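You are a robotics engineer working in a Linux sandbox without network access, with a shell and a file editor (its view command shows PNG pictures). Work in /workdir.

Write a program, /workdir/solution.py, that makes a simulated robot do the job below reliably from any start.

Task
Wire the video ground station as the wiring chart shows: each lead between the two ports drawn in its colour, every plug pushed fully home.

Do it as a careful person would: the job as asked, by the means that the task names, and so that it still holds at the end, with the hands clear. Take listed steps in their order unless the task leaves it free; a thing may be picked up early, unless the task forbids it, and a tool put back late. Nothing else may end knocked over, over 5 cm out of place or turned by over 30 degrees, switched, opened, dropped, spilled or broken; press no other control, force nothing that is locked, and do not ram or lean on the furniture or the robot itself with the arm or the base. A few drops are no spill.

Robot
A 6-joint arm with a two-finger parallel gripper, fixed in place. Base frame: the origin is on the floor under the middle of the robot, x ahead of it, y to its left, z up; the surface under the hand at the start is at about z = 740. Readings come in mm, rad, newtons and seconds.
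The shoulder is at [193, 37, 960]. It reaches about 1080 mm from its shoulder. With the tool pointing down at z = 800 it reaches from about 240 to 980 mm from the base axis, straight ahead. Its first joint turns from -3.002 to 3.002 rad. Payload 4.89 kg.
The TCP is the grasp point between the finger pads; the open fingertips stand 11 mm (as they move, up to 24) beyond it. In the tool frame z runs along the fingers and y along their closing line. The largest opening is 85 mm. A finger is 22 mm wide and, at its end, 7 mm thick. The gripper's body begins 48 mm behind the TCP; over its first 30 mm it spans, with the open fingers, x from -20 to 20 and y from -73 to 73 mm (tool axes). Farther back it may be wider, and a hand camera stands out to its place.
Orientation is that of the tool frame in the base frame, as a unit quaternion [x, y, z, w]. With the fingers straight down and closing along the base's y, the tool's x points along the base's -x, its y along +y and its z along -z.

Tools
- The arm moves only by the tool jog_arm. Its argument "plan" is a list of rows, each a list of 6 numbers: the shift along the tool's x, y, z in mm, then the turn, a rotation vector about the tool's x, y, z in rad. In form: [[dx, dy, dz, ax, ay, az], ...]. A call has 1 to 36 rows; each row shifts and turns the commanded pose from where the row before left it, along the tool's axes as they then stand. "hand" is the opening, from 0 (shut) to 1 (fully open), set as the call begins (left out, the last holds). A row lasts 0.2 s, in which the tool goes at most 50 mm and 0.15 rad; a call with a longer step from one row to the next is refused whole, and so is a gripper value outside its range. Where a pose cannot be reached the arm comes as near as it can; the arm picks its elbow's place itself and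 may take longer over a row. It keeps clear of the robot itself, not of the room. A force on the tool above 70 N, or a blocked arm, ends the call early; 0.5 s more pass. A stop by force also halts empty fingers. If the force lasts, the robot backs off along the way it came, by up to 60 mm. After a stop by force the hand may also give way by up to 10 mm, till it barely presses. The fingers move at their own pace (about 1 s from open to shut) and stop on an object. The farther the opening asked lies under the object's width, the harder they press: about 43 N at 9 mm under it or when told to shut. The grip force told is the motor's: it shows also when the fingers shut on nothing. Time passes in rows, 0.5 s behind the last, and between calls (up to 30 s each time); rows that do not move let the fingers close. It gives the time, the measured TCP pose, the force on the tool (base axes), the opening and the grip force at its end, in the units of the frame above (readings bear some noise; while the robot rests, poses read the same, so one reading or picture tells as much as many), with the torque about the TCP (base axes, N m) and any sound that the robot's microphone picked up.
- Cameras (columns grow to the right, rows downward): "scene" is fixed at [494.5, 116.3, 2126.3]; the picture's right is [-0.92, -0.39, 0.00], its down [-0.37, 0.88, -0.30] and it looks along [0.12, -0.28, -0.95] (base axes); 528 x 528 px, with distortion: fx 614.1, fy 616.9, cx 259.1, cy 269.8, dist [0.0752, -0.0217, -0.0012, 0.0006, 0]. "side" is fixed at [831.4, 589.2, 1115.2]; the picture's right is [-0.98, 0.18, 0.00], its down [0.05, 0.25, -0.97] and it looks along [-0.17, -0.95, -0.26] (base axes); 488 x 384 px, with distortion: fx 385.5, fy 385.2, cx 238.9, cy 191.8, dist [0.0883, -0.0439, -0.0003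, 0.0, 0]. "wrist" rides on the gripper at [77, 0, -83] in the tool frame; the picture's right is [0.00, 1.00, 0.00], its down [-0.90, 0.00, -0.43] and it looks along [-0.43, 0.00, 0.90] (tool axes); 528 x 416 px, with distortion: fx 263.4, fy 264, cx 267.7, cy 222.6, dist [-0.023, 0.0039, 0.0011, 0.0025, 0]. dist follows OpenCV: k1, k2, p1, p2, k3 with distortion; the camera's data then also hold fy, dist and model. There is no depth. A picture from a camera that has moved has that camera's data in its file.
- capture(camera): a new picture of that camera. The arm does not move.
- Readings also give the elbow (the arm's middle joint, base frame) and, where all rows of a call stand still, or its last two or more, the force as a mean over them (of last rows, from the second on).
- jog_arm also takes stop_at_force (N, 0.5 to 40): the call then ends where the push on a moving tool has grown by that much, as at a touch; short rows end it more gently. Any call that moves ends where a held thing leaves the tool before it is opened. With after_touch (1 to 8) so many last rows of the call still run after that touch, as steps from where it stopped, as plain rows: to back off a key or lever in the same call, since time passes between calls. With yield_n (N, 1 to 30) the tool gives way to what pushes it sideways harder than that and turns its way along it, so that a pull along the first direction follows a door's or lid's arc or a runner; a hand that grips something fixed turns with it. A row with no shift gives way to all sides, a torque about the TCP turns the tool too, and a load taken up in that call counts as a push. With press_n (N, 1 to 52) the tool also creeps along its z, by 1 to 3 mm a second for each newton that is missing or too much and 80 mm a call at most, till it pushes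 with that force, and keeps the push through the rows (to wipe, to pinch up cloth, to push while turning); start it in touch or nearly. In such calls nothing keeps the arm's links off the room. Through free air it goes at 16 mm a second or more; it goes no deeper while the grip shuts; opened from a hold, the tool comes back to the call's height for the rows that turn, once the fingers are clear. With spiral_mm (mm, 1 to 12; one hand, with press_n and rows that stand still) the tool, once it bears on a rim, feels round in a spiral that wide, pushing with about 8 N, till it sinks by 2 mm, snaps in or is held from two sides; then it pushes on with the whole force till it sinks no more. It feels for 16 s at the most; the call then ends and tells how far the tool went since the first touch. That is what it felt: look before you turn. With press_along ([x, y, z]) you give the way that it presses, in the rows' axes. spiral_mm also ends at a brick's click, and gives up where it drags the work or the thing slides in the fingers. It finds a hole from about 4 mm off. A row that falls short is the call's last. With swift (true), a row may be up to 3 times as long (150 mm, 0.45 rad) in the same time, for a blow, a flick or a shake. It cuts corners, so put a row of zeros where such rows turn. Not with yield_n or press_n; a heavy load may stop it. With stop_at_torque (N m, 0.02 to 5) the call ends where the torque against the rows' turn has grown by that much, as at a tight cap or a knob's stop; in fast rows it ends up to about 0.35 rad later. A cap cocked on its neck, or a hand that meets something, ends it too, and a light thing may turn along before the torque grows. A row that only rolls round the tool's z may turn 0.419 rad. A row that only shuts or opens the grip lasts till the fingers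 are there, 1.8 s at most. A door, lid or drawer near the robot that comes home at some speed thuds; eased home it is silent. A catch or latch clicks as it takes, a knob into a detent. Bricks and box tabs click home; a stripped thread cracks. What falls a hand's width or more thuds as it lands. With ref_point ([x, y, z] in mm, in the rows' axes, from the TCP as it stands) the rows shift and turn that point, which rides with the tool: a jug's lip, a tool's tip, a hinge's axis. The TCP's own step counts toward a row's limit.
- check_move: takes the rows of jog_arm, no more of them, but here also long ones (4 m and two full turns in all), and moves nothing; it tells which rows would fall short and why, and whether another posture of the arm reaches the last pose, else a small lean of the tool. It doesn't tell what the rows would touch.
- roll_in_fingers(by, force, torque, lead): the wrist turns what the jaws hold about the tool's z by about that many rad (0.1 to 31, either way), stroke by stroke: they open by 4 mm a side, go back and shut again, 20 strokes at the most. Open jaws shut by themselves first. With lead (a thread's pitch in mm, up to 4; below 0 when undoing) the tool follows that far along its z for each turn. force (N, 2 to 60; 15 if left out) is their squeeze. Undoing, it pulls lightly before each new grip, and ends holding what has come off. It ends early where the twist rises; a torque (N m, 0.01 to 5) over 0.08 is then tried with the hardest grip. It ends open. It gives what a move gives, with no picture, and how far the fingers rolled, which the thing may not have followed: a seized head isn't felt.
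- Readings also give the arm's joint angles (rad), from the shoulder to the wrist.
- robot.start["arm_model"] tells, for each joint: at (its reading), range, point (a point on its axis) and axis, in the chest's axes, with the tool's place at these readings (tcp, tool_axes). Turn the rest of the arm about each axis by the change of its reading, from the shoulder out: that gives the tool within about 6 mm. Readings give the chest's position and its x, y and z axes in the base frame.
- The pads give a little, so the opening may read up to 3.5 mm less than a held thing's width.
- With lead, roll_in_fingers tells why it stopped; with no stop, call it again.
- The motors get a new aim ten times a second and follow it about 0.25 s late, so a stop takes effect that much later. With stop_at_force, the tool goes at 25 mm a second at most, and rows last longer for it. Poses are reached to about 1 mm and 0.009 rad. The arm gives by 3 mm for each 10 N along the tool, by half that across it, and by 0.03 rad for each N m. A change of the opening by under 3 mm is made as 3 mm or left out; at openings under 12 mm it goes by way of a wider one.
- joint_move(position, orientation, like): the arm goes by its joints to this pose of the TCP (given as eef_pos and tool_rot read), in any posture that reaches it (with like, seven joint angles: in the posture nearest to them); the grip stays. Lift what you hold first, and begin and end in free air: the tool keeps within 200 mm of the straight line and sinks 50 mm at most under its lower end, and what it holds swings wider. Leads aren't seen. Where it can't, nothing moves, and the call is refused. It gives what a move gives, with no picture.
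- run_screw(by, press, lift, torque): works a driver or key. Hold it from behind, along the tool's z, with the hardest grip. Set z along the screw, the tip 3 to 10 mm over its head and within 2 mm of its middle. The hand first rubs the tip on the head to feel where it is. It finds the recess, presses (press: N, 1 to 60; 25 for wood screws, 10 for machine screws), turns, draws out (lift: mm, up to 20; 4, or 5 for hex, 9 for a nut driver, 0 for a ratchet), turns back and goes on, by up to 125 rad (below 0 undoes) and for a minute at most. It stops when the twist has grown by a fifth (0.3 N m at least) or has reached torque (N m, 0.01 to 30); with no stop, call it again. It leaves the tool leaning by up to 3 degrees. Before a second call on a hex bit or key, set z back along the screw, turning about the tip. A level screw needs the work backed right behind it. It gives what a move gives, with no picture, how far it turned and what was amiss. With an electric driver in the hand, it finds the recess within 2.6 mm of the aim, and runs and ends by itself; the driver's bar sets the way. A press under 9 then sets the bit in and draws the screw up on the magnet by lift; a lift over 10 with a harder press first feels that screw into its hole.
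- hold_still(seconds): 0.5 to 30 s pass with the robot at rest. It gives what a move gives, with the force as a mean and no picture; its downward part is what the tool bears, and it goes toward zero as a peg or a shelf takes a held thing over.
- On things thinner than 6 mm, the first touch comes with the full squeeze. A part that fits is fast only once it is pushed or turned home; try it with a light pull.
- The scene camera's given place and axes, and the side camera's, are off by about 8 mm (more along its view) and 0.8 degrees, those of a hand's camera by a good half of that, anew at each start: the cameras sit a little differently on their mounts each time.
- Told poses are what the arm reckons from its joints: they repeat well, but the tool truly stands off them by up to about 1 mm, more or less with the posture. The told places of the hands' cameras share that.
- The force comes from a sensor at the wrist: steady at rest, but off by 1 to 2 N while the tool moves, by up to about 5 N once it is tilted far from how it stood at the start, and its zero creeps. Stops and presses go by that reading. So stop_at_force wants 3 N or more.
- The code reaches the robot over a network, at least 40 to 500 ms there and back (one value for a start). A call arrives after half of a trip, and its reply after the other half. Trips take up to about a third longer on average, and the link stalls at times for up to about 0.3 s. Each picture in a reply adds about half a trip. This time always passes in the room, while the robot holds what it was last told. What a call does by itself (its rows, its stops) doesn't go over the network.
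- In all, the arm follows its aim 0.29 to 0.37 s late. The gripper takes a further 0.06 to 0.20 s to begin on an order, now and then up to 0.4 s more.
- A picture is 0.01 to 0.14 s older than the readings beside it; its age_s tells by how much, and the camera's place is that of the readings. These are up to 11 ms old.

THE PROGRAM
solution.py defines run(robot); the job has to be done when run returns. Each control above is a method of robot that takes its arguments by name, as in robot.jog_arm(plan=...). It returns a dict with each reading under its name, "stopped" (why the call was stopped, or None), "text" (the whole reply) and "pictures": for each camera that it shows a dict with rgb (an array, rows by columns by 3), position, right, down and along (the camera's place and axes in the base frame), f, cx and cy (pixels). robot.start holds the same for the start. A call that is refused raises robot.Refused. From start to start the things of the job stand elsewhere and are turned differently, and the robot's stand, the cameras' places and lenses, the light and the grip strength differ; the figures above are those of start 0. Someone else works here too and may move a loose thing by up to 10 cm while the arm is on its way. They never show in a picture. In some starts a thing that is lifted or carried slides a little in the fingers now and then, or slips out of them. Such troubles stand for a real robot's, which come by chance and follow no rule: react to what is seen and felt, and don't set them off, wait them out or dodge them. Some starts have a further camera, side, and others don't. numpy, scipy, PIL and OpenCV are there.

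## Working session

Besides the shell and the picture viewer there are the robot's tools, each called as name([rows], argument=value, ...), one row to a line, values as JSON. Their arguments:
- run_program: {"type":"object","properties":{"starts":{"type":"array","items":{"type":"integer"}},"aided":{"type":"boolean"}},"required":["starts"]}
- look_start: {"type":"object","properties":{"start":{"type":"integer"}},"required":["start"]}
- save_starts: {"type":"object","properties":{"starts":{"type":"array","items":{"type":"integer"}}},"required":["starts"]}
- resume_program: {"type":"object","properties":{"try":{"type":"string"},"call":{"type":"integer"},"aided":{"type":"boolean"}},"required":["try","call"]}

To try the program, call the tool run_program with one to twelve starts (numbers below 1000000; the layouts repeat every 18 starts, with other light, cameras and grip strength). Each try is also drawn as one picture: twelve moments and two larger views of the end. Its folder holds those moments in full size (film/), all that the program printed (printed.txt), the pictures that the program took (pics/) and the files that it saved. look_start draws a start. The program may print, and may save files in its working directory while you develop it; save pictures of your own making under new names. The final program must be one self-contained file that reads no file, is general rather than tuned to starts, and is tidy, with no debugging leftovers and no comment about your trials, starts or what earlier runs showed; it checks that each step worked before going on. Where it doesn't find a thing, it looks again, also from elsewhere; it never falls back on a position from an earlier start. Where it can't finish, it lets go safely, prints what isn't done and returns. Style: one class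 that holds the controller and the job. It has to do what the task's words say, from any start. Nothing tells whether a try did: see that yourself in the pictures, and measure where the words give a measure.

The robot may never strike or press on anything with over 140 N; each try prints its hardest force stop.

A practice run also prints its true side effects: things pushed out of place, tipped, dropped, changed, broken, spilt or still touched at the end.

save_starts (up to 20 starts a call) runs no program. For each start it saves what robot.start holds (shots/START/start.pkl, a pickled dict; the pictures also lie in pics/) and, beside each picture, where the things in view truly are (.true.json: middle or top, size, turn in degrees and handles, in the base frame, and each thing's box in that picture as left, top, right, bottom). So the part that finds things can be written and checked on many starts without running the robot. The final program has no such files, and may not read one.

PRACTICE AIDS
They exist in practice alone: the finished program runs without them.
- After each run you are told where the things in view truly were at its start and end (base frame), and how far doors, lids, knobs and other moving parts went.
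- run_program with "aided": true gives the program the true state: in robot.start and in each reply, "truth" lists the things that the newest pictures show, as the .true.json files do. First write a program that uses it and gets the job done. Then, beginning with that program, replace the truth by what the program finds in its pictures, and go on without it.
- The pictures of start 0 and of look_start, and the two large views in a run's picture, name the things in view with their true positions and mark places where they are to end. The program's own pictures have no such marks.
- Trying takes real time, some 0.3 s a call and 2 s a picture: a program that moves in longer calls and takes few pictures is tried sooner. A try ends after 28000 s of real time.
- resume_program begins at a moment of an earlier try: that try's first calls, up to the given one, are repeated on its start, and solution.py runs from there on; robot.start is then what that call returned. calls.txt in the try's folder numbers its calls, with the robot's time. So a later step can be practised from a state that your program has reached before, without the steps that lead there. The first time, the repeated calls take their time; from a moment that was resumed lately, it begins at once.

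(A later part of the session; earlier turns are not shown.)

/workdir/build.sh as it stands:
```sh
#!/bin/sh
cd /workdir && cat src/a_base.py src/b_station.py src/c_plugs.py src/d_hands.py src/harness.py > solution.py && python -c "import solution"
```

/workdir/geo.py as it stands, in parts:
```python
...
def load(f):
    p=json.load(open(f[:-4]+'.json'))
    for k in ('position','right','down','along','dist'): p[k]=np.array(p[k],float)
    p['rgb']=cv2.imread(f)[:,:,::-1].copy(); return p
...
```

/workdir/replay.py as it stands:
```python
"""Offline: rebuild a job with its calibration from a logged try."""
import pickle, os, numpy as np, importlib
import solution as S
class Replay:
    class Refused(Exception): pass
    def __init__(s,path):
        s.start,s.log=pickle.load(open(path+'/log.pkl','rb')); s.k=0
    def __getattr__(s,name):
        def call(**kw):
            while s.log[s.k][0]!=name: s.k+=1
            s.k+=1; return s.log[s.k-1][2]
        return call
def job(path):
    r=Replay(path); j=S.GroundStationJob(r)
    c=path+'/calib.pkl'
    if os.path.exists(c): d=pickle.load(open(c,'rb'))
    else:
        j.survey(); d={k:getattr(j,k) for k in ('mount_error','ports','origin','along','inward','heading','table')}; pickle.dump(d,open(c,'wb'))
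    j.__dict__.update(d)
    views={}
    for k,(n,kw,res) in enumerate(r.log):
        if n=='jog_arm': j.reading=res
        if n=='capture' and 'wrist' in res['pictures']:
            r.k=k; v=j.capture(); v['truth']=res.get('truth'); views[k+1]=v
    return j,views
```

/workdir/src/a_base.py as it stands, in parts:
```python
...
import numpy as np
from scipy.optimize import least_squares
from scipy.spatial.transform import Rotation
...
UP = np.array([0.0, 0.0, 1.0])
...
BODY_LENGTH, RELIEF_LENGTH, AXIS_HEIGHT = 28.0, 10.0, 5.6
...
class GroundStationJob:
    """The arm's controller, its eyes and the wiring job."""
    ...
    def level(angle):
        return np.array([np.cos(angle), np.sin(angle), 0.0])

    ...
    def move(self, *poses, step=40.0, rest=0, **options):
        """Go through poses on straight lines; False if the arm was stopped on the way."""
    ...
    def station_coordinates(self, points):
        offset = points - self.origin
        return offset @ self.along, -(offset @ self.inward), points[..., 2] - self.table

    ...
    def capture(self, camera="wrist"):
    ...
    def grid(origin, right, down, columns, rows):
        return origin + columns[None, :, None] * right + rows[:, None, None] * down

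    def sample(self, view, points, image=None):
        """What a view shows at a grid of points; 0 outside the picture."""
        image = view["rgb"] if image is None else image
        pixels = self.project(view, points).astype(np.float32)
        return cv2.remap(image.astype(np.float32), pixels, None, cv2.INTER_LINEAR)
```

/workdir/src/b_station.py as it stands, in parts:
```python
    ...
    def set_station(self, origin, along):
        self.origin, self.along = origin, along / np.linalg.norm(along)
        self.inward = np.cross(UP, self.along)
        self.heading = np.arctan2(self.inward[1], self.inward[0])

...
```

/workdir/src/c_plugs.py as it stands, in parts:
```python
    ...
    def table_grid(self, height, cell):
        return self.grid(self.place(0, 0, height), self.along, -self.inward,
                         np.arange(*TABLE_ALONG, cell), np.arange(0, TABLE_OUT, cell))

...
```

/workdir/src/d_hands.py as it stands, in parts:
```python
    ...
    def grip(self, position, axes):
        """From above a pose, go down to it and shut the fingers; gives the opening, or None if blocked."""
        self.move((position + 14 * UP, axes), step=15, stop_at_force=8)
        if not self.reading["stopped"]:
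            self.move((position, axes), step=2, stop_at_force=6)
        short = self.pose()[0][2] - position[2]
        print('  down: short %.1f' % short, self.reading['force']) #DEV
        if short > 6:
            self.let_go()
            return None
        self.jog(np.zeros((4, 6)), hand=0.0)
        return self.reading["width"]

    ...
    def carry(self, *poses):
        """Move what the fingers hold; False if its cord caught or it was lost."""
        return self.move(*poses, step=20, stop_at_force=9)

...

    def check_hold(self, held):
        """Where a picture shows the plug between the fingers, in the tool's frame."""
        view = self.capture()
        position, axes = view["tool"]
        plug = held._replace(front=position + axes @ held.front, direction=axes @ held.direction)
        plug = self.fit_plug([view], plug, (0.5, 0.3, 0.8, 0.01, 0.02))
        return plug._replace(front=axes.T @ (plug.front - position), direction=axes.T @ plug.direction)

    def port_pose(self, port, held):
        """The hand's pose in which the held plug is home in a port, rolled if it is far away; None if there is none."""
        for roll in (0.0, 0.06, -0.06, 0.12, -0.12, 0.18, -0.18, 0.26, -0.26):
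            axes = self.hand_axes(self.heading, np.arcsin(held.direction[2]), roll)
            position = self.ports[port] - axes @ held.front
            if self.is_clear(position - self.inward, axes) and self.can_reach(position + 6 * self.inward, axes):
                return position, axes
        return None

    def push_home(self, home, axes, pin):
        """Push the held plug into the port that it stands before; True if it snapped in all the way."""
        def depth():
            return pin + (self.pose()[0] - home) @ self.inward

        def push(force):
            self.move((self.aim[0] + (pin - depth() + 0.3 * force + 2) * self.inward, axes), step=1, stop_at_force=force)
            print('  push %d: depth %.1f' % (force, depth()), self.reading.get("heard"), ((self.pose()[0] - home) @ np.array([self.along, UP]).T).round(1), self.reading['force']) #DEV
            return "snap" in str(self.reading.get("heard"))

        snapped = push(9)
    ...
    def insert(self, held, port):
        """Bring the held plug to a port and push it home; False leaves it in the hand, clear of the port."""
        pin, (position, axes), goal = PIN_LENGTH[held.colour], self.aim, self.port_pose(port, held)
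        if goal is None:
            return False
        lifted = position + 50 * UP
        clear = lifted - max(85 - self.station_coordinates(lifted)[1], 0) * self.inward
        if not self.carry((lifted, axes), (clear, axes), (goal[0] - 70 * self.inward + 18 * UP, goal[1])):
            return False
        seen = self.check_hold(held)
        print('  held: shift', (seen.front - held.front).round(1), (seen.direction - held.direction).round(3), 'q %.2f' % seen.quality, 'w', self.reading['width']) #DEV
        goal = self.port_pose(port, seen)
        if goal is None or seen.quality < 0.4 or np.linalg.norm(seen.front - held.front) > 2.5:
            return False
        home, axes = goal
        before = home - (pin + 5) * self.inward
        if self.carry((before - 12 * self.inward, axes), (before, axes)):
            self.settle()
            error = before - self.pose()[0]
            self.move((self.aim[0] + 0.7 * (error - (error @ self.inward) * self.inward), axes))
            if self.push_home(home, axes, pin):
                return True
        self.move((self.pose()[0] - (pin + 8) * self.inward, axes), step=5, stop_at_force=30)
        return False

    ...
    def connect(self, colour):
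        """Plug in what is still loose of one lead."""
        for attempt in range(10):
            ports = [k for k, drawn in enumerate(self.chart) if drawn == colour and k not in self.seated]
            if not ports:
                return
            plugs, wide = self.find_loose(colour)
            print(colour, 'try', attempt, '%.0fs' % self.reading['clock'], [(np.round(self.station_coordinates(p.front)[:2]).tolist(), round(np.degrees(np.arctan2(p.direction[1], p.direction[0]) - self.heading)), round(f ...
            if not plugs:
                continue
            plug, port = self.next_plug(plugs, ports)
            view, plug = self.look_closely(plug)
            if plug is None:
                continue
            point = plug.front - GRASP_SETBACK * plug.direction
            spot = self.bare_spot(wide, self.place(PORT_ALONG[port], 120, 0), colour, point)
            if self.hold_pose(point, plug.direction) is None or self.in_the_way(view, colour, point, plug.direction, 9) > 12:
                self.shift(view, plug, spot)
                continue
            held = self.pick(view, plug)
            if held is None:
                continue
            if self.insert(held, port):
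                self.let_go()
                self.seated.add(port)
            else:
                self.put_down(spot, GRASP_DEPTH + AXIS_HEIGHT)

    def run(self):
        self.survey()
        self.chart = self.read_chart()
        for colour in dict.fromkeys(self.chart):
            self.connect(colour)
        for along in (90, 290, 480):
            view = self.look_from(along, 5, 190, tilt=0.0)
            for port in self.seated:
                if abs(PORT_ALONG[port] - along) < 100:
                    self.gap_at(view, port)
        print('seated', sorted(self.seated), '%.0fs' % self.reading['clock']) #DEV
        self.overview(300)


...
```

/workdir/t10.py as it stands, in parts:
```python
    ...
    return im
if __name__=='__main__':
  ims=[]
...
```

```bash
cd /workdir && head -40 runs/008_start7/printed.txt | cut -c1-170; grep -n "push\|spiral\|\[[0-9]*\] " runs/008_start7/printed.txt | head; cat > t11.py <<'E'
import pickle,sys,cv2,numpy as np
s,log=pickle.load(open(sys.argv[1]+'/log.pkl','rb'))
ims=[];w=85
for k,(n,kw,r) in enumerate(log):
    if 'width' in r: w=r['width']
    if n=='capture' and w<15 and 'wrist' in r['pictures']:
        im=cv2.resize(r['pictures']['wrist']['rgb'][225:345,240:300,::-1],None,fx=2,fy=2,interpolation=cv2.INTER_CUBIC); im=np.clip(im*1.5,0,255).astype(np.uint8)
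        cv2.putText(im,str(k+1),(2,14),0,0.5,(255,255,0)); ims.append(im)
ims=ims[::int(sys.argv[2])][:27]
while len(ims)%9: ims.append(ims[0]*0)
cv2.imwrite('v/a.png',np.vstack([np.hstack(ims[k:k+9]) for k in range(0,len(ims),9)]))
E
python t11.py runs/008_start7 2
```

```text
table 740.70 [0.0, 0.5, 0.1]
sightings [2 4 4 5 5 6 4 4 4 2] mount [4.113, 2.222, 6.237, 0.004, -0.006, -0.003] cost 5.9 heading -44.96 [ 917.4 -181.1  776.5]
red try 0 36s [([-63.0, 45.0], -10, 0.94), ([15.0, 63.0], -10, 0.94)]
  seen [-63.5  44.9   4. ] yaw -13 heights [-1.6 -1.2] q 1.00
  down: short -0.5 [-0.5, 0.4, 1.5]
  width 12.7 [-21.4  -0.8  18.6] [-1.     0.003  0.002]
  held: shift [-5.2  0.3  4.9] [ 0.003 -0.001 -0.084] q 1.00 w 12.7
red try 1 69s [([3.0, 99.0], -10, 0.89), ([13.0, 63.0], 10, 0.92)]
  shift by hold at 74 cost 22.2 to [ 82. 120.   0.]
  down: short -0.5 [-1.4, 0.3, 3.7]
  width 2.9
red try 2 95s [([3.0, 99.0], -10, 0.9), ([90.0, 87.0], -10, 0.91)]
  seen [89.1 87.1  4.6] yaw -9 heights [-1.  -0.7] q 1.00
  down: short -0.5 [0.3, -0.1, -0.1]
  width 12.7 [-20.7   0.8  18.3] [-1.     0.007 -0.002]
  held: shift [-4.4  0.1  4.6] [ 0.003 -0.002 -0.071] q 1.00 w 12.7
red try 3 125s [([-1.0, 97.0], 0, 0.94), ([76.0, 121.0], 0, 0.96)]
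  seen [-0.2 97.1  4.3] yaw -2 heights [-1.3 -1.3] q 1.00
  down: short 0.4 [-0.3, 0.4, -0.5]
  width 12.7 [-20.3   0.8  19. ] [-1.     0.003 -0.002]
  held: shift [-4.9  0.   4.9] [ 0.003 -0.004 -0.076] q 1.00 w 12.7
red try 4 156s [([14.0, 128.0], 0, 0.93), ([76.0, 121.0], 0, 0.94)]
  seen [ 76.5 120.8   4.1] yaw -3 heights [-1.5 -1.3] q 1.00
  down: short 0.5 [-0.4, 0.5, -0.1]
  width 12.7 [-20.8   0.6  19.1] [-1.     0.007 -0.   ]
  held: shift [-5.5  0.1  5.1] [ 0.005 -0.002 -0.097] q 1.00 w 12.7
red try 5 187s [([14.0, 125.0], 0, 0.94), ([86.0, 86.0], 0, 0.94)]
  seen [86.3 86.4  4.5] yaw 1 heights [-1.1 -1. ] q 1.00
  down: short 0.1 [-0.2, 0.1, -0.1]
  width 12.7 [-20.4   0.8  18.8] [-1.     0.    -0.001]
  held: shift [-4.8  0.   5.1] [ 0.003 -0.002 -0.073] q 1.00 w 12.7
red try 6 217s [([14.0, 125.0], 0, 0.95), ([80.0, 121.0], 0, 0.93)]
  seen [ 78.  120.6   4.3] yaw 3 heights [-1.3 -1.1] q 1.00
  down: short 0.2 [-0.2, 0.6, 0.1]
  width 12.7 [-20.6   0.8  18.8] [-1.     0.007 -0.003]
  held: shift [-4.8  0.1  4.7] [ 0.004  0.001 -0.085] q 1.00 w 12.7
red try 7 247s [([14.0, 125.0], 0, 0.96), ([83.0, 85.0], 0, 0.91)]
  seen [81.9 85.4  4.7] yaw 4 heights [-0.9 -0.7] q 1.00
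  down: short 0.4 [0.1, 0.4, -0.1]
  width 13.3 [-20.9   1.7  19.1] [-1.     0.002 -0.003]
110:  push 9: depth 5.5 None [ 0.3 -0. ] [0.8, 0.8, -1.1]
111:  push 24: depth 10.7 snap [ 0.1 -0.1] [1.7, 3.5, -0.7]
249:seated [6] 1539s
```

View /workdir/v/a.png

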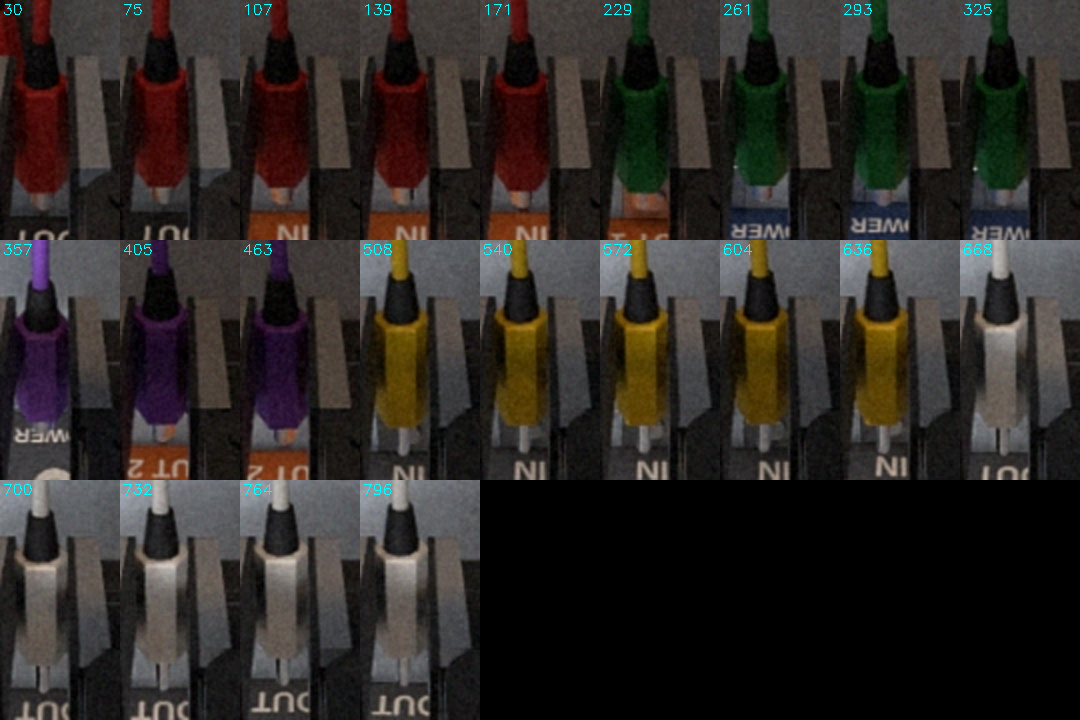

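```bash
cd /workdir && cat > t12.py <<'E'
import pickle,sys,cv2,numpy as np,re
import replay, solution as S
from scipy.ndimage import gaussian_filter1d
path=sys.argv[1]
s,log=pickle.load(open(path+'/log.pkl','rb'))
r=replay.Replay(path); j=S.GroundStationJob(r); j.mount_error=np.array([4.113, 2.222, 6.237, 0.004, -0.006, -0.003])
txt=open(path+'/printed.txt').read()
H=re.findall(r'width [\d.]+ \[(.*?)\] \[(.*?)\]\n  held',txt)
w=85;n=0
np.set_printoptions(suppress=True,precision=2,linewidth=150)
for k,(nm,kw,res) in enumerate(log):
    if 'width' in res: w=res['width']; j.reading=res
    if nm=='capture' and 10<w<14 and 'wrist' in res['pictures']:
        r.k=k; v=j.capture(); f=np.array(H[n][0].split(),float)*[1,0,1]; n+=1
        pos,ax=v['tool']; out=[]
        for at,up,wd in ((-38,1.8,1.0),(-28,3.75,1.5),(0,5.6,2.5)):
            sp=np.arange(-7,7.01,0.25)
            pts=j.grid(pos+ax@(f+[-at,0,-up]),-ax[:,0],ax[:,1],sp,np.linspace(-wd,wd,5))
            c=j.sample(v,pts).mean(0)+8
            l=c.mean(1,keepdims=True); F=np.hstack([c/l,0.3*np.log(l)])
            if at: g=gaussian_filter1d(c.max(1),2.5,order=1)*(1 if at==-28 else -1)
            else: g=np.linalg.norm(gaussian_filter1d(F,2.5,axis=0,order=1),axis=1)
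            out.append(sp[g.argmax()])
        if n%2: print(k+1,f,out)
E
python t12.py runs/008_start7
```

```text
30 [-21.4  -0.   18.6] [np.float64(0.25), np.float64(0.5), np.float64(0.0)]
75 [-20.3   0.   19. ] [np.float64(0.0), np.float64(0.25), np.float64(-0.5)]
107 [-20.4   0.   18.8] [np.float64(0.25), np.float64(0.25), np.float64(-0.5)]
139 [-20.9   0.   19.1] [np.float64(0.25), np.float64(0.25), np.float64(-0.75)]
171 [-20.6   0.   18.6] [np.float64(0.5), np.float64(0.5), np.float64(0.25)]
229 [-21.4   0.   18. ] [np.float64(0.25), np.float64(0.25), np.float64(-0.75)]
261 [-21.4   0.   20.3] [np.float64(0.25), np.float64(0.75), np.float64(-0.5)]
293 [-21.6   0.   20.9] [np.float64(0.75), np.float64(1.25), np.float64(1.0)]
325 [-22.2   0.   19.9] [np.float64(0.25), np.float64(0.5), np.float64(-0.75)]
357 [-21.9   0.   23.1] [np.float64(3.75), np.float64(4.0), np.float64(0.75)]
405 [-19.7   0.   19.9] [np.float64(0.5), np.float64(1.0), np.float64(0.25)]
463 [-19.8   0.   18.1] [np.float64(0.5), np.float64(0.75), np.float64(0.0)]
508 [-20.8   0.   19.1] [np.float64(0.0), np.float64(0.25), np.float64(-0.5)]
540 [-21.    0.   20.1] [np.float64(0.0), np.float64(0.5), np.float64(-0.5)]
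572 [-20.9   0.   19.6] [np.float64(0.0), np.float64(0.25), np.float64(-0.75)]
604 [-21.2   0.   20.2] [np.float64(-0.25), np.float64(0.0), np.float64(-1.0)]
636 [-20.6   0.   20.1] [np.float64(0.25), np.float64(0.5), np.float64(0.0)]
668 [-20.2   0.   18.4] [np.float64(0.0), np.float64(0.5), np.float64(-0.25)]
700 [-20.1   0.   19. ] [np.float64(0.0), np.float64(0.5), np.float64(-0.75)]
732 [-20.   -0.   19.5] [np.float64(-0.25), np.float64(0.25), np.float64(-0.5)]
764 [-19.7  -0.   20.5] [np.float64(-0.25), np.float64(0.0), np.float64(5.75)]
796 [-19.6   0.   20.6] [np.float64(0.0), np.float64(0.25), np.float64(-0.75)]
```

```bash
cd /workdir && sed -n 98,135p runs/008_start7/printed.txt | cut -c1-150; grep -n "shift by" runs/008_start7/printed.txt; grep "try" runs/008_start7/printed.txt | sed -n '11,13p;31,33p'
```

```text
  width 12.7 [-22.2   2.3  19.9] [-1.     0.003  0.001]
  held: shift [-5.2  0.1  7.1] [ 0.    -0.003 -0.012] q 0.99 w 12.7
purple try 0 631s [([295.0, 54.0], -20, 0.99), ([368.0, 83.0], -20, 0.99)]
  seen [368.8  83.5   5.1] yaw -21 heights [-0.5 -0.4] q 1.00
  down: short 1.4 [-0.1, 0.5, 0.7]
  width 12.7 [-21.6   2.5  20.2] [-1.     0.002  0.002]
  held: shift [-2.2  0.   2.9] [ 0.    -0.009 -0.003] q 0.99 w 12.7
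purple try 1 661s [([294.0, 54.0], -10, 0.99), ([376.0, 113.0], 0, 0.99)]
  seen [377.3 114.7   4.8] yaw -3 heights [-0.8  3.1] q 1.00
  down: short 1.4 [0.6, 1.1, -0.1]
  width 12.7 [-21.9   2.2  23.1] [-0.99   0.009  0.144]
  held: shift [-0.3  0.1  0.2] [-0.    -0.013 -0.003] q 0.95 w 12.7
  push 9: depth 5.5 None [ 0.3 -0. ] [0.8, 0.8, -1.1]
  push 24: depth 10.7 snap [ 0.1 -0.1] [1.7, 3.5, -0.7]
purple try 2 697s [([294.0, 54.0], -10, 0.99)]
  seen [293.1  53.6   4.5] yaw -10 heights [-1.1 -0.9] q 1.00
  down: short 0.9 [0.0, 1.2, 0.3]
  width 12.7 [-19.4   0.8  19.7] [-1.     0.01   0.012]
  held: shift [-2.6 -0.2  3.2] [ 0.    -0.014 -0.014] q 0.98 w 12.7
purple try 3 732s [([158.0, 99.0], 40, 0.97)]
  shift by hold at 14 cost 6.2 to [150.  88.   0.]
  down: short -0.2 [-0.2, 0.8, 0.2]
  width 12.7
purple try 4 756s [([148.0, 69.0], 30, 0.99)]
  seen [146.2  69.3   3.8] yaw 32 heights [-1.8 -2.2] q 0.98
  down: short -0.3 [0.1, 0.7, 0.2]
  width 12.7 [-19.7   2.3  19.9] [-1.     0.007 -0.003]
  held: shift [-2.1 -0.1  1.8] [ 0.    -0.011 -0.018] q 0.97 w 12.7
purple try 5 786s [([163.0, 99.0], 30, 0.97)]
  shift by hold at 14 cost 15.2 to [152.  90.   0.]
  down: short -0.9 [0.1, 0.9, 1.4]
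  width 12.7
purple try 6 810s [([149.0, 69.0], 30, 0.99)]
  seen [148.3  70.1   5.1] yaw 30 heights [-0.5  0.1] q 0.98
  down: short -1.0 [0.3, 1.2, 2.0]
  width 12.7 [-19.4   1.4  18. ] [-1.     0.002  0.013]
  held: shift [-2.8  0.   3.9] [ 0.    -0.007 -0.028] q 0.97 w 12.7
purple try 7 839s [([157.0, 103.0], 40, 0.96)]
9:  shift by hold at 74 cost 22.2 to [ 82. 120.   0.]
53:  shift by hold at 28 cost 8.4 to [124. 120.   0.]
57:  shift by hold at 34 cost 13.2 to [220. 108.   0.]
118:  shift by hold at 14 cost 6.2 to [150.  88.   0.]
127:  shift by hold at 14 cost 15.2 to [152.  90.   0.]
136:  shift by hold at 14 cost 10.2 to [152.  88.   0.]
145:  shift by hold at 14 cost 14.2 to [150.  88.   0.]
green try 0 338s [([140.0, 49.0], 0, 0.98), ([219.0, 50.0], 0, 0.98)]
green try 1 362s [([126.0, 98.0], 0, 0.99), ([219.0, 50.0], 0, 0.99)]
green try 2 386s [([123.0, 99.0], 10, 0.98), ([221.0, 88.0], 0, 0.99)]
yellow try 0 918s [([376.0, 190.0], 10, 0.95), ([453.0, 174.0], 10, 0.94)]
yellow try 1 951s [([372.0, 189.0], 20, 0.95), ([405.0, 101.0], 20, 0.94)]
yellow try 2 981s [([372.0, 189.0], 20, 0.95), ([398.0, 71.0], 20, 0.94)]
```

```bash
cd /workdir && python - <<'E'
s=open('src/d_hands.py').read()
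a=s.index('    def check_hold'); b=s.index('    def port_pose')
s=s[:a]+'''    def check_hold(self, held):
        """The held plug, corrected by where a picture shows the ends of its relief and body, and by how far."""
        view = self.capture()
        position, axes = view["tool"]
        frame = np.column_stack([held.direction, [0, 1, 0], np.cross(held.direction, [0, 1, 0])])
        camera = frame.T @ (axes.T @ (view["position"] - position) - held.front)
        span, shifts, slopes = np.arange(-9, 9.1, 0.25), [], []
        for place, height, sign in ((-BODY_LENGTH - RELIEF_LENGTH, 1.9, -1), (-BODY_LENGTH, 4.2, 1), (0, 5.2, 0)):
            middle = position + axes @ (held.front + frame @ [place, 0, height])
            strip = self.grid(middle, axes @ held.direction, axes[:, 1], span, np.linspace(-0.5, 0.5, 5) * height)
            colours = self.sample(view, strip).mean(0) + 8
            light = colours.mean(1, keepdims=True)
            if sign:
                steps = sign * gaussian_filter1d(colours.max(1), 2.5, order=1)
            else:
                steps = gaussian_filter1d(np.hstack([colours / light, 0.3 * np.log(light)]), 2.5, axis=0, order=1)
                steps = np.linalg.norm(steps, axis=1) * np.exp(-((span - shifts[1]) / 4) ** 2)
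            shifts.append(span[steps.argmax()])
            slant = (place - camera[0]) / (camera[2] - height)
            slopes.append([1, slant, slant * (place + BODY_LENGTH / 2)])
        spread, slopes = np.diag([0.5, 0.6, 0.025]) ** 2, np.array(slopes)
        ahead, up, pitch = spread @ slopes.T @ np.linalg.solve(slopes @ spread @ slopes.T + 0.16 * np.eye(3), shifts)
        print('  held: edges', shifts, 'fix %.1f %.1f %.3f' % (ahead, up, pitch), 'w', self.reading['width']) #DEV
        return held._replace(front=held.front + frame @ [ahead, 0, up + pitch * BODY_LENGTH / 2],
                             direction=frame @ [np.cos(pitch), 0, np.sin(pitch)]), np.abs(shifts).max()

'''+s[b:]
a=s.index('        seen = self.check_hold(held)'); b=s.index('        home, axes = goal')
s=s[:a]+'''        held, slid = self.check_hold(held)
        goal = self.port_pose(port, held)
        if goal is None or slid > 2.5:
            return False
'''+s[b:]
s=s.replace('''            self.move((position, axes), step=2, stop_at_force=6)
''','''            self.move((position - 1.5 * UP, axes), step=1.5, stop_at_force=5)
''')
s=s.replace("print('seated', sorted","print('!seated', sorted").replace("for attempt in range(10):","for attempt in range(6):")
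open('src/d_hands.py','w').write(s)
s=open('src/a_base.py').read()
s=s.replace("from scipy.optimize","from scipy.ndimage import gaussian_filter1d\nfrom scipy.optimize")
open('src/a_base.py','w').write(s)
E
cat > src/harness.py <<'E'


_run, _print, _lines, _log = run, print, [], []


def print(*words):
    line = ' '.join(str(w) for w in words).replace('np.float64', '')
    _lines.append('%4d %s' % (len(_log), line))
    if line.startswith('!') or line[:1].isupper():
        _print(line)


def run(robot):
    import pickle, time

    class Spy:
        start = robot.start
        Refused = robot.Refused

        def __getattr__(self, name):
            def call(**kw):
                r = getattr(robot, name)(**kw)
                _log.append((name, kw, r))
                if name == 'jog_arm' and (r['stopped'] and ('as much as was asked' not in r['stopped'] or kw.get('stop_at_force') in (8, 10, 9.5)) or r.get('heard') and 'snap' not in str(r['heard'])):
                    print('    STOP', (r['stopped'] or '')[:150], r.get('heard'))
                return r
            return call
    try:
        _run(Spy())
    finally:
        pickle.dump((robot.start, _log), open('log.pkl', 'wb'))
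        open('dbg.txt', 'w').write('\n'.join(_lines) + '\n')
        text = '\n'.join(_lines)
        _print('cpu %.0f' % time.process_time(), *['%s %d' % (w.strip(), text.count(w)) for w in (' try ', 'shift by', 'spiral', 'bad width', 'STOP')])
E
sed -i 's/step=20, stop_at_force=9)/step=20, stop_at_force=9.5)/' src/d_hands.py; ./build.sh
```

```text
(no output)
```

run_program(starts=[0,2,5,7,9,14])

```text
start 0: the program ran to its end; ended at 712 s after 340 calls; force stops 0; side effects: none; picture: runs/009_start0/film.png
truly, at the start (base frame, mm): red lead middle [706.0, -25.0, 743.0]; red plug middle [794.0, -79.0, 746.0], turned -144.0 degrees; red plug middle [729.0, -126.0, 746.0], turned -145.0 degrees; green lead middle [692.0, -89.0, 742.0]; green plug middle [789.0, -124.0, 746.0], turned -132.0 degrees; green plug middle [735.0, -183.0, 746.0], turned -132.0 degrees; purple lead middle [545.0, -205.0, 742.0]; purple plug middle [647.0, -189.0, 746.0], turned -104.0 degrees; purple plug middle [628.0, -267.0, 746.0], turned -104.0 degrees; yellow lead middle [440.0, -290.0, 742.0]; yellow plug middle [538.0, -329.0, 746.0], turned -134.0 degrees; yellow plug middle [483.0, -387.0, 746.0], turned -134.0 degrees; white lead middle [324.0, -353.0, 742.0]; white plug middle [413.0, -409.0, 746.0], turned -145.0 degrees; white plug middle [348.0, -455.0, 746.0], turned -145.0 degrees
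truly, at the end (base frame, mm): red lead middle [812.0, -64.0, 758.0]; red plug middle [907.0, -101.0, 776.0], turned -135.0 degrees; red plug middle [849.0, -159.0, 776.0], turned -135.0 degrees; green lead middle [654.0, -88.0, 743.0]; green plug middle [740.0, -120.0, 746.0], turned -138.0 degrees; green plug middle [690.0, -201.0, 746.0], turned -148.0 degrees; purple lead middle [658.0, -232.0, 757.0]; purple plug middle [788.0, -220.0, 776.0], turned -135.0 degrees; purple plug middle [648.0, -360.0, 775.0], turned -136.0 degrees; yellow lead middle [593.0, -285.0, 757.0]; yellow plug middle [701.0, -310.0, 776.0], turned -135.0 degrees; yellow plug middle [619.0, -392.0, 776.0], turned -135.0 degrees; white lead middle [489.0, -388.0, 758.0]; white plug middle [588.0, -423.0, 776.0], turned -135.0 degrees; white plug middle [523.0, -488.0, 776.0], turned -135.0 degrees
!seated [0, 1, 3, 5, 6, 7, 8, 9] 708s
cpu 66 try 20 shift by 9 spiral 0 bad width 1 STOP 0

start 2: the program ran to its end; ended at 489 s after 243 calls; force stops 0; side effects: none; picture: runs/009_start2/film.png
truly, at the start (base frame, mm): red lead middle [954.0, -32.0, 742.0]; red plug middle [1019.0, -113.0, 746.0], turned -164.0 degrees; red plug middle [942.0, -135.0, 746.0], turned -164.0 degrees; green lead middle [735.0, -202.0, 742.0]; green plug middle [836.0, -222.0, 746.0], turned -124.0 degrees; green plug middle [792.0, -288.0, 746.0], turned -124.0 degrees; purple lead middle [640.0, -304.0, 742.0]; purple plug middle [738.0, -332.0, 746.0], turned -126.0 degrees; purple plug middle [691.0, -396.0, 746.0], turned -126.0 degrees; yellow lead middle [520.0, -338.0, 742.0]; yellow plug middle [623.0, -360.0, 746.0], turned -124.0 degrees; yellow plug middle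 [578.0, -426.0, 746.0], turned -124.0 degrees; white lead middle [466.0, -447.0, 742.0]; white plug middle [520.0, -538.0, 746.0], turned -172.0 degrees; white plug middle [440.0, -550.0, 746.0], turned -172.0 degrees
truly, at the end (base frame, mm): red lead middle [884.0, -156.0, 761.0]; red plug middle [920.0, -230.0, 776.0], turned -135.0 degrees; red plug middle [978.0, -172.0, 776.0], turned -135.0 degrees; green lead middle [782.0, -238.0, 757.0]; green plug middle [889.0, -260.0, 776.0], turned -135.0 degrees; green plug middle [803.0, -346.0, 776.0], turned -135.0 degrees; purple lead middle [729.0, -301.0, 760.0]; purple plug middle [859.0, -290.0, 776.0], turned -135.0 degrees; purple plug middle [718.0, -431.0, 776.0], turned -135.0 degrees; yellow lead middle [664.0, -355.0, 758.0]; yellow plug middle [772.0, -380.0, 776.0], turned -135.0 degrees; yellow plug middle [689.0, -463.0, 776.0], turned -135.0 degrees; white lead middle [559.0, -459.0, 758.0]; white plug middle [659.0, -494.0, 776.0], turned -135.0 degrees; white plug middle [594.0, -559.0, 776.0], turned -135.0 degrees
!seated [0, 1, 2, 3, 4, 5, 6, 7, 8, 9] 486s
cpu 50 try 12 shift by 2 spiral 0 bad width 0 STOP 0

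start 5: the program ran to its end; ended at 556 s after 276 calls; force stops 0; side effects: none; picture: runs/009_start5/film.png
truly, at the start (base frame, mm): red lead middle [717.0, -78.0, 742.0]; red plug middle [810.0, -123.0, 746.0], turned -139.0 degrees; red plug middle [749.0, -175.0, 746.0], turned -139.0 degrees; green lead middle [535.0, -137.0, 742.0]; green plug middle [634.0, -163.0, 746.0], turned -128.0 degrees; green plug middle [585.0, -227.0, 746.0], turned -128.0 degrees; purple lead middle [434.0, -296.0, 742.0]; purple plug middle [537.0, -287.0, 746.0], turned -107.0 degrees; purple plug middle [513.0, -363.0, 746.0], turned -107.0 degrees; yellow lead middle [273.0, -291.0, 740.0]; yellow plug middle [368.0, -336.0, 746.0], turned -138.0 degrees; yellow plug middle [309.0, -390.0, 746.0], turned -138.0 degrees; white lead middle [150.0, -364.0, 727.0]; white plug middle [247.0, -398.0, 746.0], turned -133.0 degrees; white plug middle [193.0, -457.0, 746.0], turned -133.0 degrees
truly, at the end (base frame, mm): red lead middle [672.0, -134.0, 758.0]; red plug middle [766.0, -172.0, 776.0], turned -135.0 degrees; red plug middle [708.0, -230.0, 776.0], turned -135.0 degrees; green lead middle [575.0, -174.0, 752.0]; green plug middle [634.0, -163.0, 746.0], turned -128.0 degrees; green plug middle [677.0, -260.0, 776.0], turned -135.0 degrees; purple lead middle [517.0, -303.0, 756.0]; purple plug middle [647.0, -290.0, 776.0], turned -135.0 degrees; purple plug middle [506.0, -431.0, 776.0], turned -135.0 degrees; yellow lead middle [438.0, -354.0, 751.0]; yellow plug middle [548.0, -367.0, 746.0], turned -124.0 degrees; yellow plug middle [477.0, -463.0, 776.0], turned -135.0 degrees; white lead middle [347.0, -459.0, 758.0]; white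 plug middle [447.0, -494.0, 776.0], turned -135.0 degrees; white plug middle [382.0, -559.0, 776.0], turned -135.0 degrees
!seated [0, 1, 2, 3, 5, 6, 7, 8, 9] 553s
cpu 60 try 17 shift by 2 spiral 1 bad width 0 STOP 2

start 7: the program ran to its end; ended at 447 s after 217 calls; force stops 0; side effects: none; picture: runs/009_start7/film.png
truly, at the start (base frame, mm): red lead middle [837.0, -34.0, 742.0]; red plug middle [923.0, -93.0, 746.0], turned -148.0 degrees; red plug middle [855.0, -136.0, 746.0], turned -148.0 degrees; green lead middle [679.0, -194.0, 742.0]; green plug middle [774.0, -235.0, 746.0], turned -136.0 degrees; green plug middle [717.0, -291.0, 746.0], turned -136.0 degrees; purple lead middle [590.0, -267.0, 742.0]; purple plug middle [665.0, -338.0, 746.0], turned -156.0 degrees; purple plug middle [592.0, -370.0, 746.0], turned -156.0 degrees; yellow lead middle [404.0, -286.0, 738.0]; yellow plug middle [508.0, -305.0, 746.0], turned -123.0 degrees; yellow plug middle [464.0, -372.0, 746.0], turned -123.0 degrees; white lead middle [368.0, -443.0, 742.0]; white plug middle [431.0, -527.0, 746.0], turned -166.0 degrees; white plug middle [353.0, -547.0, 746.0], turned -166.0 degrees
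truly, at the end (base frame, mm): red lead middle [813.0, -135.0, 758.0]; red plug middle [907.0, -172.0, 776.0], turned -135.0 degrees; red plug middle [849.0, -230.0, 776.0], turned -135.0 degrees; green lead middle [711.0, -238.0, 758.0]; green plug middle [819.0, -260.0, 776.0], turned -135.0 degrees; green plug middle [732.0, -346.0, 776.0], turned -135.0 degrees; purple lead middle [658.0, -302.0, 761.0]; purple plug middle [788.0, -290.0, 776.0], turned -135.0 degrees; purple plug middle [648.0, -431.0, 776.0], turned -135.0 degrees; yellow lead middle [593.0, -355.0, 758.0]; yellow plug middle [701.0, -380.0, 776.0], turned -135.0 degrees; yellow plug middle [619.0, -463.0, 776.0], turned -135.0 degrees; white lead middle [489.0, -459.0, 758.0]; white plug middle [588.0, -494.0, 776.0], turned -135.0 degrees; white plug middle [523.0, -559.0, 776.0], turned -135.0 degrees
!seated [0, 1, 2, 3, 4, 5, 6, 7, 8, 9] 444s
cpu 43 try 10 shift by 0 spiral 0 bad width 0 STOP 0

start 9: the program ran to its end; ended at 724 s after 330 calls; force stops 0; side effects: none; picture: runs/009_start9/film.png
truly, at the start (base frame, mm): red lead middle [645.0, -30.0, 742.0]; red plug middle [740.0, -71.0, 746.0], turned -136.0 degrees; red plug middle [681.0, -126.0, 746.0], turned -137.0 degrees; green lead middle [723.0, -73.0, 742.0]; green plug middle [800.0, -141.0, 746.0], turned -154.0 degrees; green plug middle [728.0, -176.0, 746.0], turned -154.0 degrees; purple lead middle [618.0, -217.0, 742.0]; purple plug middle [699.0, -282.0, 746.0], turned -152.0 degrees; purple plug middle [628.0, -320.0, 746.0], turned -152.0 degrees; yellow lead middle [424.0, -338.0, 742.0]; yellow plug middle [527.0, -362.0, 746.0], turned -125.0 degrees; yellow plug middle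 [481.0, -427.0, 746.0], turned -125.0 degrees; white lead middle [285.0, -484.0, 742.0]; white plug middle [390.0, -476.0, 746.0], turned -108.0 degrees; white plug middle [365.0, -552.0, 746.0], turned -108.0 degrees; landing pad middle [132.0, -740.0, 741.0], its own corners [[138.0, -510.0, 741.0], [-96.0, -739.0, 741.0], [139.0, -971.0, 741.0], [189.0, -765.0, 741.0]], 88% lying open
truly, at the end (base frame, mm): red lead middle [740.0, -88.0, 752.0]; red plug middle [868.0, -135.0, 776.0], turned -132.0 degrees; red plug middle [731.0, -179.0, 746.0], turned -157.0 degrees; green lead middle [704.0, -57.0, 745.0]; green plug middle [736.0, -147.0, 746.0], turned -177.0 degrees; green plug middle [736.0, -133.0, 757.0], turned -137.0 degrees; purple lead middle [623.0, -267.0, 758.0]; purple plug middle [753.0, -255.0, 776.0], turned -135.0 degrees; purple plug middle [612.0, -396.0, 776.0], turned -135.0 degrees; yellow lead middle [558.0, -320.0, 757.0]; yellow plug middle [666.0, -345.0, 776.0], turned -135.0 degrees; yellow plug middle [583.0, -428.0, 776.0], turned -135.0 degrees; white lead middle [453.0, -424.0, 758.0]; white plug middle [553.0, -458.0, 776.0], turned -135.0 degrees; white plug middle [488.0, -523.0, 776.0], turned -135.0 degrees
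!seated [0, 1, 3, 5, 6, 7, 8, 9] 720s
cpu 67 try 19 shift by 11 spiral 0 bad width 0 STOP 1

start 14: the program ran to its end; ended at 669 s after 342 calls; force stops 0; side effects: none; picture: runs/009_start14/film.png
truly, at the start (base frame, mm): red lead middle [828.0, -88.0, 742.0]; red plug middle [880.0, -177.0, 746.0], turned -172.0 degrees; red plug middle [801.0, -187.0, 746.0], turned -172.0 degrees; green lead middle [683.0, -259.0, 742.0]; green plug middle [786.0, -253.0, 746.0], turned -109.0 degrees; green plug middle [759.0, -329.0, 746.0], turned -109.0 degrees; purple lead middle [550.0, -290.0, 742.0]; purple plug middle [633.0, -352.0, 746.0], turned -150.0 degrees; purple plug middle [564.0, -392.0, 746.0], turned -150.0 degrees; yellow lead middle [507.0, -408.0, 742.0]; yellow plug middle [605.0, -457.0, 746.0], turned -143.0 degrees; yellow plug middle [540.0, -505.0, 746.0], turned -143.0 degrees; white lead middle [300.0, -470.0, 740.0]; white plug middle [404.0, -487.0, 746.0], turned -122.0 degrees; white plug middle [362.0, -555.0, 746.0], turned -122.0 degrees
truly, at the end (base frame, mm): red lead middle [813.0, -206.0, 758.0]; red plug middle [907.0, -242.0, 776.0], turned -135.0 degrees; red plug middle [849.0, -300.0, 776.0], turned -135.0 degrees; green lead middle [647.0, -316.0, 752.0]; green plug middle [736.0, -257.0, 746.0], turned -90.0 degrees; green plug middle [732.0, -417.0, 776.0], turned -135.0 degrees; purple lead middle [535.0, -330.0, 743.0]; purple plug middle [634.0, -354.0, 746.0], turned -122.0 degrees; purple plug middle [592.0, -415.0, 746.0], turned -120.0 degrees; yellow lead middle [587.0, -431.0, 760.0]; yellow plug middle [701.0, -451.0, 776.0], turned -135.0 degrees; yellow plug middle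 [619.0, -534.0, 776.0], turned -135.0 degrees; white lead middle [488.0, -530.0, 758.0]; white plug middle [588.0, -564.0, 776.0], turned -135.0 degrees; white plug middle [523.0, -629.0, 776.0], turned -135.0 degrees
!seated [0, 1, 4, 5, 7, 8, 9] 666s
cpu 67 try 21 shift by 14 spiral 0 bad width 0 STOP 0
```

```bash
cd /workdir; for s in 0 14; do echo == $s; grep -v "down: short\|  seen\|push\|gap" runs/009_start$s/dbg.txt | cut -c1-140 | head -48; done
```

```text
== 0
   6 table 740.50 [0.0, -0.4, 0.7]
  17 sightings [2 4 4 5 5 6 5 5 4 2] mount [-0.427, -2.102, 1.724, 0.002, -0.003, -0.009] cost 8.5 heading -44.94 [ 916.7 -109.9  776. ]
  21 red try 0 36s [([67.0, 96.0], -10, 0.88), ([145.0, 108.0], -10, 0.91)]
  28   width 13.0 [-20.8   0.6  19.8] [-1.    -0.001  0.008]
  30   held: edges [(0.75), (0.75), (1.25)] fix 0.4 0.5 0.006 w 13.0
  40 red try 1 78s [([147.0, 108.0], -40, 0.95)]
  47   width 13.0 [-19.9  -0.   18.2] [-1.    -0.008  0.003]
  49   held: edges [(0.25), (0.0), (0.0)] fix 0.0 0.0 -0.004 w 13.0
  59 green try 0 119s [([101.0, 67.0], 0, 0.97), ([181.0, 64.0], 0, 0.93)]
  61   shift by hold at 104 cost 31.2 to [124. 120.   0.]
  65   width 2.9
  72 green try 1 144s [([99.0, 60.0], 20, 0.92), ([178.0, 63.0], 10, 0.82)]
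  74   shift by hold at 86 cost 25.8 to [134. 120.   0.]
  78   width 2.9
  85 green try 2 170s [([116.0, 78.0], 20, 0.93), ([178.0, 63.0], 10, 0.89)]
  87   shift by hold at 44 cost 13.2 to [134. 130.   0.]
  91   width 7.2
  98 green try 3 196s [([134.0, 109.0], 0, 0.99), ([180.0, 63.0], 10, 0.92)]
 100   shift by hold at 34 cost 14.2 to [208. 120.   0.]
 104   width 13.0
 111 green try 4 223s [([134.0, 109.0], 0, 0.96), ([209.0, 100.0], 0, 0.98)]
 113   shift by hold at 14 cost 25.2 to [278.  94.   0.]
 117   width 13.0
 124 green try 5 251s [([131.0, 107.0], 20, 0.94), ([277.0, 75.0], 0, 0.93)]
 126   shift by hold at 80 cost 30.0 to [208. 120.   0.]
 130   width 2.5
 137 purple try 0 279s [([240.0, 123.0], 30, 0.99), ([307.0, 82.0], 30, 0.99)]
 144   width 13.0 [-21.6   0.5  18. ] [-1.     0.005  0.   ]
 146   held: edges [(0.0), (0.0), (-0.25)] fix -0.0 -0.1 -0.005 w 13.0
 156 purple try 1 319s [([234.0, 125.0], 50, 0.98)]
 163   width 13.0 [-20.1   0.3  21.2] [-0.999 -0.008 -0.032]
 170 purple try 2 348s [([160.0, 105.0], 40, 0.98)]
 172   shift by hold at 14 cost 15.2 to [166.  86.   0.]
 176   width 13.0
 183 purple try 3 375s [([165.0, 66.0], 20, 0.97)]
 190   width 13.0 [-21.6   1.9  20.2] [-0.999  0.008  0.037]
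 192   held: edges [(0.5), (0.25), (0.75)] fix 0.2 0.3 0.005 w 13.0
 202 yellow try 0 413s [([421.0, 102.0], 0, 0.93), ([501.0, 100.0], 0, 0.91)]
 209   width 13.0 [-18.3   0.1  18.3] [-1.    -0.004  0.011]
 220 yellow try 1 451s [([403.0, 100.0], 10, 0.56)]
 222   shift by hold at 68 cost 20.4 to [436. 142.   0.]
 226   width 1.4
 233 yellow try 2 478s [([426.0, 103.0], -30, 0.91), ([442.0, 120.0], -10, 0.88)]
 235   shift by hold at 28 cost 9.4 to [380. 128.   0.]
 239   width 13.0
 246 yellow try 3 506s [([379.0, 105.0], -10, 0.9), ([442.0, 120.0], -10, 0.91)]
 253   width 13.0 [-20.4  -1.5  17.8] [-1.     0.     0.002]
 255   held: edges [(0.0), (-0.5), (-0.5)] fix -0.1 -0.2 -0.005 w 13.0
== 14
   6 table 740.50 [-0.6, -0.2, 0.6]
  17 sightings [2 3 4 5 5 6 5 4 4 2] mount [-1.192, -2.094, 7.401, -0.003, -0.001, 0.003] cost 6.3 heading -44.94 [ 916.7 -252.1  776.2]
  21 red try 0 35s [([-16.0, 69.0], -40, 0.93), ([47.0, 118.0], -40, 0.93)]
  23   shift by hold at 28 cost 9.4 to [ -0. 120.   0.]
  27   width 12.8
  34 red try 1 61s [([3.0, 100.0], -10, 0.93), ([43.0, 115.0], -10, 0.9)]
  36   shift by hold at 34 cost 11.2 to [-26.  96.   0.]
  40   width 12.8
  47 red try 2 86s [([-25.0, 75.0], 0, 0.94), ([40.0, 115.0], 0, 0.89)]
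  54   width 12.8 [-20.6  -0.5  18.3] [-1.    -0.002 -0.   ]
  56   held: edges [(0.25), (0.25), (0.25)] fix 0.1 0.1 -0.002 w 12.8
  66 red try 3 123s [([43.0, 115.0], -10, 0.93)]
  73   width 12.8 [-19.3   0.5  18.8] [-1.    -0.007  0.011]
  75   held: edges [(0.5), (0.25), (0.5)] fix 0.2 0.2 -0.000 w 12.8
  85 green try 0 162s [([92.0, 78.0], 20, 0.89), ([159.0, 46.0], 30, 0.96)]
  87   shift by hold at 80 cost 24.0 to [124. 120.   0.]
  91   width 2.7
  98 green try 1 186s [([107.0, 86.0], 20, 0.97), ([159.0, 46.0], 30, 0.96)]
 100   shift by hold at 86 cost 25.8 to [136. 132.   0.]
 104   width 2.7
 111 green try 2 210s [([114.0, 90.0], 20, 0.99), ([159.0, 46.0], 30, 0.94)]
 113   shift by hold at 56 cost 16.8 to [134. 142.   0.]
 117   width 2.0
 124 green try 3 234s [([130.0, 118.0], 10, 0.99), ([159.0, 46.0], 30, 0.96)]
 126   shift by hold at 50 cost 15.0 to [236. 120.   0.]
 130   width 2.0
 137 green try 4 261s [([130.0, 117.0], 10, 0.99), ([236.0, 98.0], 0, 0.99)]
 139   shift by hold at 14 cost 8.2 to [228.  86.   0.]
 143   width 12.8
 150 green try 5 286s [([130.0, 117.0], 10, 0.99), ([229.0, 66.0], 0, 0.99)]
 157   width 12.8 [-20.9   0.4  18.3] [-1.     0.001  0.002]
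 159   held: edges [(-0.25), (-0.25), (0.0)] fix -0.1 -0.1 0.007 w 12.8
 169 purple try 0 323s [([273.0, 117.0], -10, 0.93), ([351.0, 136.0], -10, 0.98)]
 171   shift by hold at 104 cost 50.2 to [392. 130.   0.]
 175   width 2.7
 182 purple try 1 351s [([270.0, 114.0], 10, 0.97), ([345.0, 78.0], 20, 0.96)]
 184   shift by hold at 98 cost 29.4 to [394. 130.   0.]
 188   width 2.0
 195 purple try 2 375s [([270.0, 114.0], 10, 0.88), ([345.0, 84.0], 20, 0.88)]
 197   shift by hold at 92 cost 27.599999999999998 to [392. 130.   0.]
 201   width 1.5
 208 purple try 3 400s [([270.0, 114.0], 10, 0.84), ([352.0, 87.0], 10, 0.9)]
 210   shift by hold at 98 cost 29.4 to [396. 130.   0.]
 214   width 2.0
 221 purple try 4 425s [([270.0, 114.0], 10, 0.86), ([348.0, 86.0], 20, 0.95)]
 223   shift by hold at 92 cost 27.599999999999998 to [396. 130.   0.]
 227   width 1.5
 234 purple try 5 451s [([270.0, 114.0], 10, 0.79), ([351.0, 89.0], 20, 0.98)]
```

```bash
cd /workdir && sed -n '/green try 0/,/purple try 0/p' runs/009_start5/dbg.txt | cut -c1-190; grep "gap\|STOP" runs/009_start5/dbg.txt | cut -c1-190; grep -h "push 9\|^.....table" runs/009_start*/dbg.txt | awk '{printf "%s ", $0 ~ /table/ ? "\nT" $3 : $5}'
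```

```text
  87 green try 0 171s [([94.0, 99.0], 0, 0.56), ([165.0, 88.0], 10, 0.99)]
  93 green try 1 180s [([94.0, 99.0], 0, 0.56), ([165.0, 88.0], 10, 0.99)]
 101 green try 2 193s [([165.0, 90.0], 10, 0.94)]
 105   seen [164.   88.5   3.5] yaw 7 heights [-2.1 -1.5] q 1.00
 107   down: short -0.5 [-0.4, -0.2, 3.2]
 108   width 12.9 [-19.8  -0.1  20. ] [-1.    -0.001  0.028]
 110   held: edges [(0.25), (0.25), (0.75)] fix 0.2 0.3 0.009 w 12.9
 114   push 9: depth 5.2 None [-0.3 -0.5] [-0.4, 0.7, -0.8]
 115   push 24: depth 11.3 snap [-0.3 -0.7] [-18.1, 15.0, 2.6]
 124 green try 3 238s []
 130 green try 4 248s []
 134 green try 5 254s [([94.0, 99.0], 0, 0.55)]
 138 purple try 0 260s [([236.0, 82.0], 30, 0.99), ([307.0, 46.0], 30, 0.99)]
 212     STOP stopped in row 3: the force on the tool changed by as much as was asked; the commanded pose now lies on the row's line, as far along as the tool got None
 264     STOP stopped in row 10: it sank and bears again, or is held from two sides; the commanded pose is now the measured one None
 270   port 0 gap 0.1 q 1.00
 270   port 1 gap 0.7 q 1.00
 270   port 2 gap -0.0 q 1.00
 270   port 3 gap 0.4 q 1.00
 272   port 5 gap 10.6 q 0.54
 272   port 6 gap 0.3 q 1.00
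 274   port 7 gap 0.5 q 1.00
 274   port 8 gap -0.1 q 1.00
 274   port 9 gap 0.1 q 1.00

T740.50 6.1 3.0 4.9 2.8 9.1 8.6 7.6 8.2 
T740.50 5.0 4.9 3.5 8.5 8.3 7.9 8.1 
T740.20 3.0 3.9 4.9 3.8 5.0 4.8 8.9 8.4 8.6 9.0 
T740.60 4.1 4.5 5.2 3.3 4.6 9.6 2.1 9.0 1.6 
T740.70 4.3 3.6 5.0 4.0 5.2 4.4 9.1 8.6 8.7 8.4 
T740.90 4.8 4.7 4.8 5.9 8.7 8.6 8.9 9.0 
```

```bash
cd /workdir && cat > show.py <<'E'
"""show.py out cols  run:call[:along] ...  -> rectified table pictures (last capture at or before the call)"""
import pickle,sys,cv2,numpy as np,re
import replay, solution as S
_c={}
def load(run):
    if run not in _c:
        import glob
        path=glob.glob('runs/*'+run.split('_')[0]+'_start'+run.split('_')[1])[0]
        r=replay.Replay(path); j=S.GroundStationJob(r); t=open(path+'/dbg.txt').read()
        m=re.search(r'mount (\[.*?\]) cost \S+ heading (\S+) \[(.*?)\]',t)
        j.mount_error=np.array(eval(m[1])); j.set_station(np.array(m[3].split(),float),j.level(np.radians(float(m[2])-90)))
        j.table=float(re.findall(r'table (\S+)',t)[-1]); j.ports=j.origin+np.outer(S.PORT_ALONG,j.along)
        _c[run]=(r,j)
        ks=[k for k,e in enumerate(r.log) if e[0]=='capture']
        v=view(run,ks[1]+1); g=np.median(j.sample(v,j.table_grid(0,4.0)[15:55,60:150]),axis=(0,1)); j.grey=g/g.mean()
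    return _c[run]
def view(run,call):
    r,j=load(run); k=call-1
    while r.log[k][0]!='capture': k-=1
    i=k
    while r.log[i][0]!='jog_arm': i-=1
    j.reading=r.log[i][2]; r.k=k
    return j.capture()
def top(run,call,along=None,cell=1.0,w=350):
    r,j=load(run); v=view(run,call)
    if along is None: along=j.station_coordinates(v['position'])[0]
    pts=j.grid(j.place(along,0,5),j.along,-j.inward,np.arange(-w/2,w/2,cell),np.arange(-25,245,cell))
    im=j.sample(v,pts); im=np.clip(im*135/np.median(im[im>0]),0,255).astype(np.uint8)[...,::-1].copy()
    cv2.putText(im,'%s:%d @%d'%(run,call,along),(2,12),0,0.45,(255,255,0))
    return im
if __name__=='__main__':
    cols=int(sys.argv[1]); ims=[]
    for a in sys.argv[2:]:
        p=a.split(':')
        for c in p[1].split(','): ims.append(top(p[0],int(c),float(p[2]) if len(p)>2 else None))
    while len(ims)%cols: ims.append(ims[0]*0)
    cv2.imwrite('v/a.png',np.vstack([np.hstack(ims[k:k+cols]) for k in range(0,len(ims),cols)]))
E
python show.py 3 009_0:59,85,98,111,124,220 009_14:21,85,137,169,208 009_5:87
```

```text
(no output)
```

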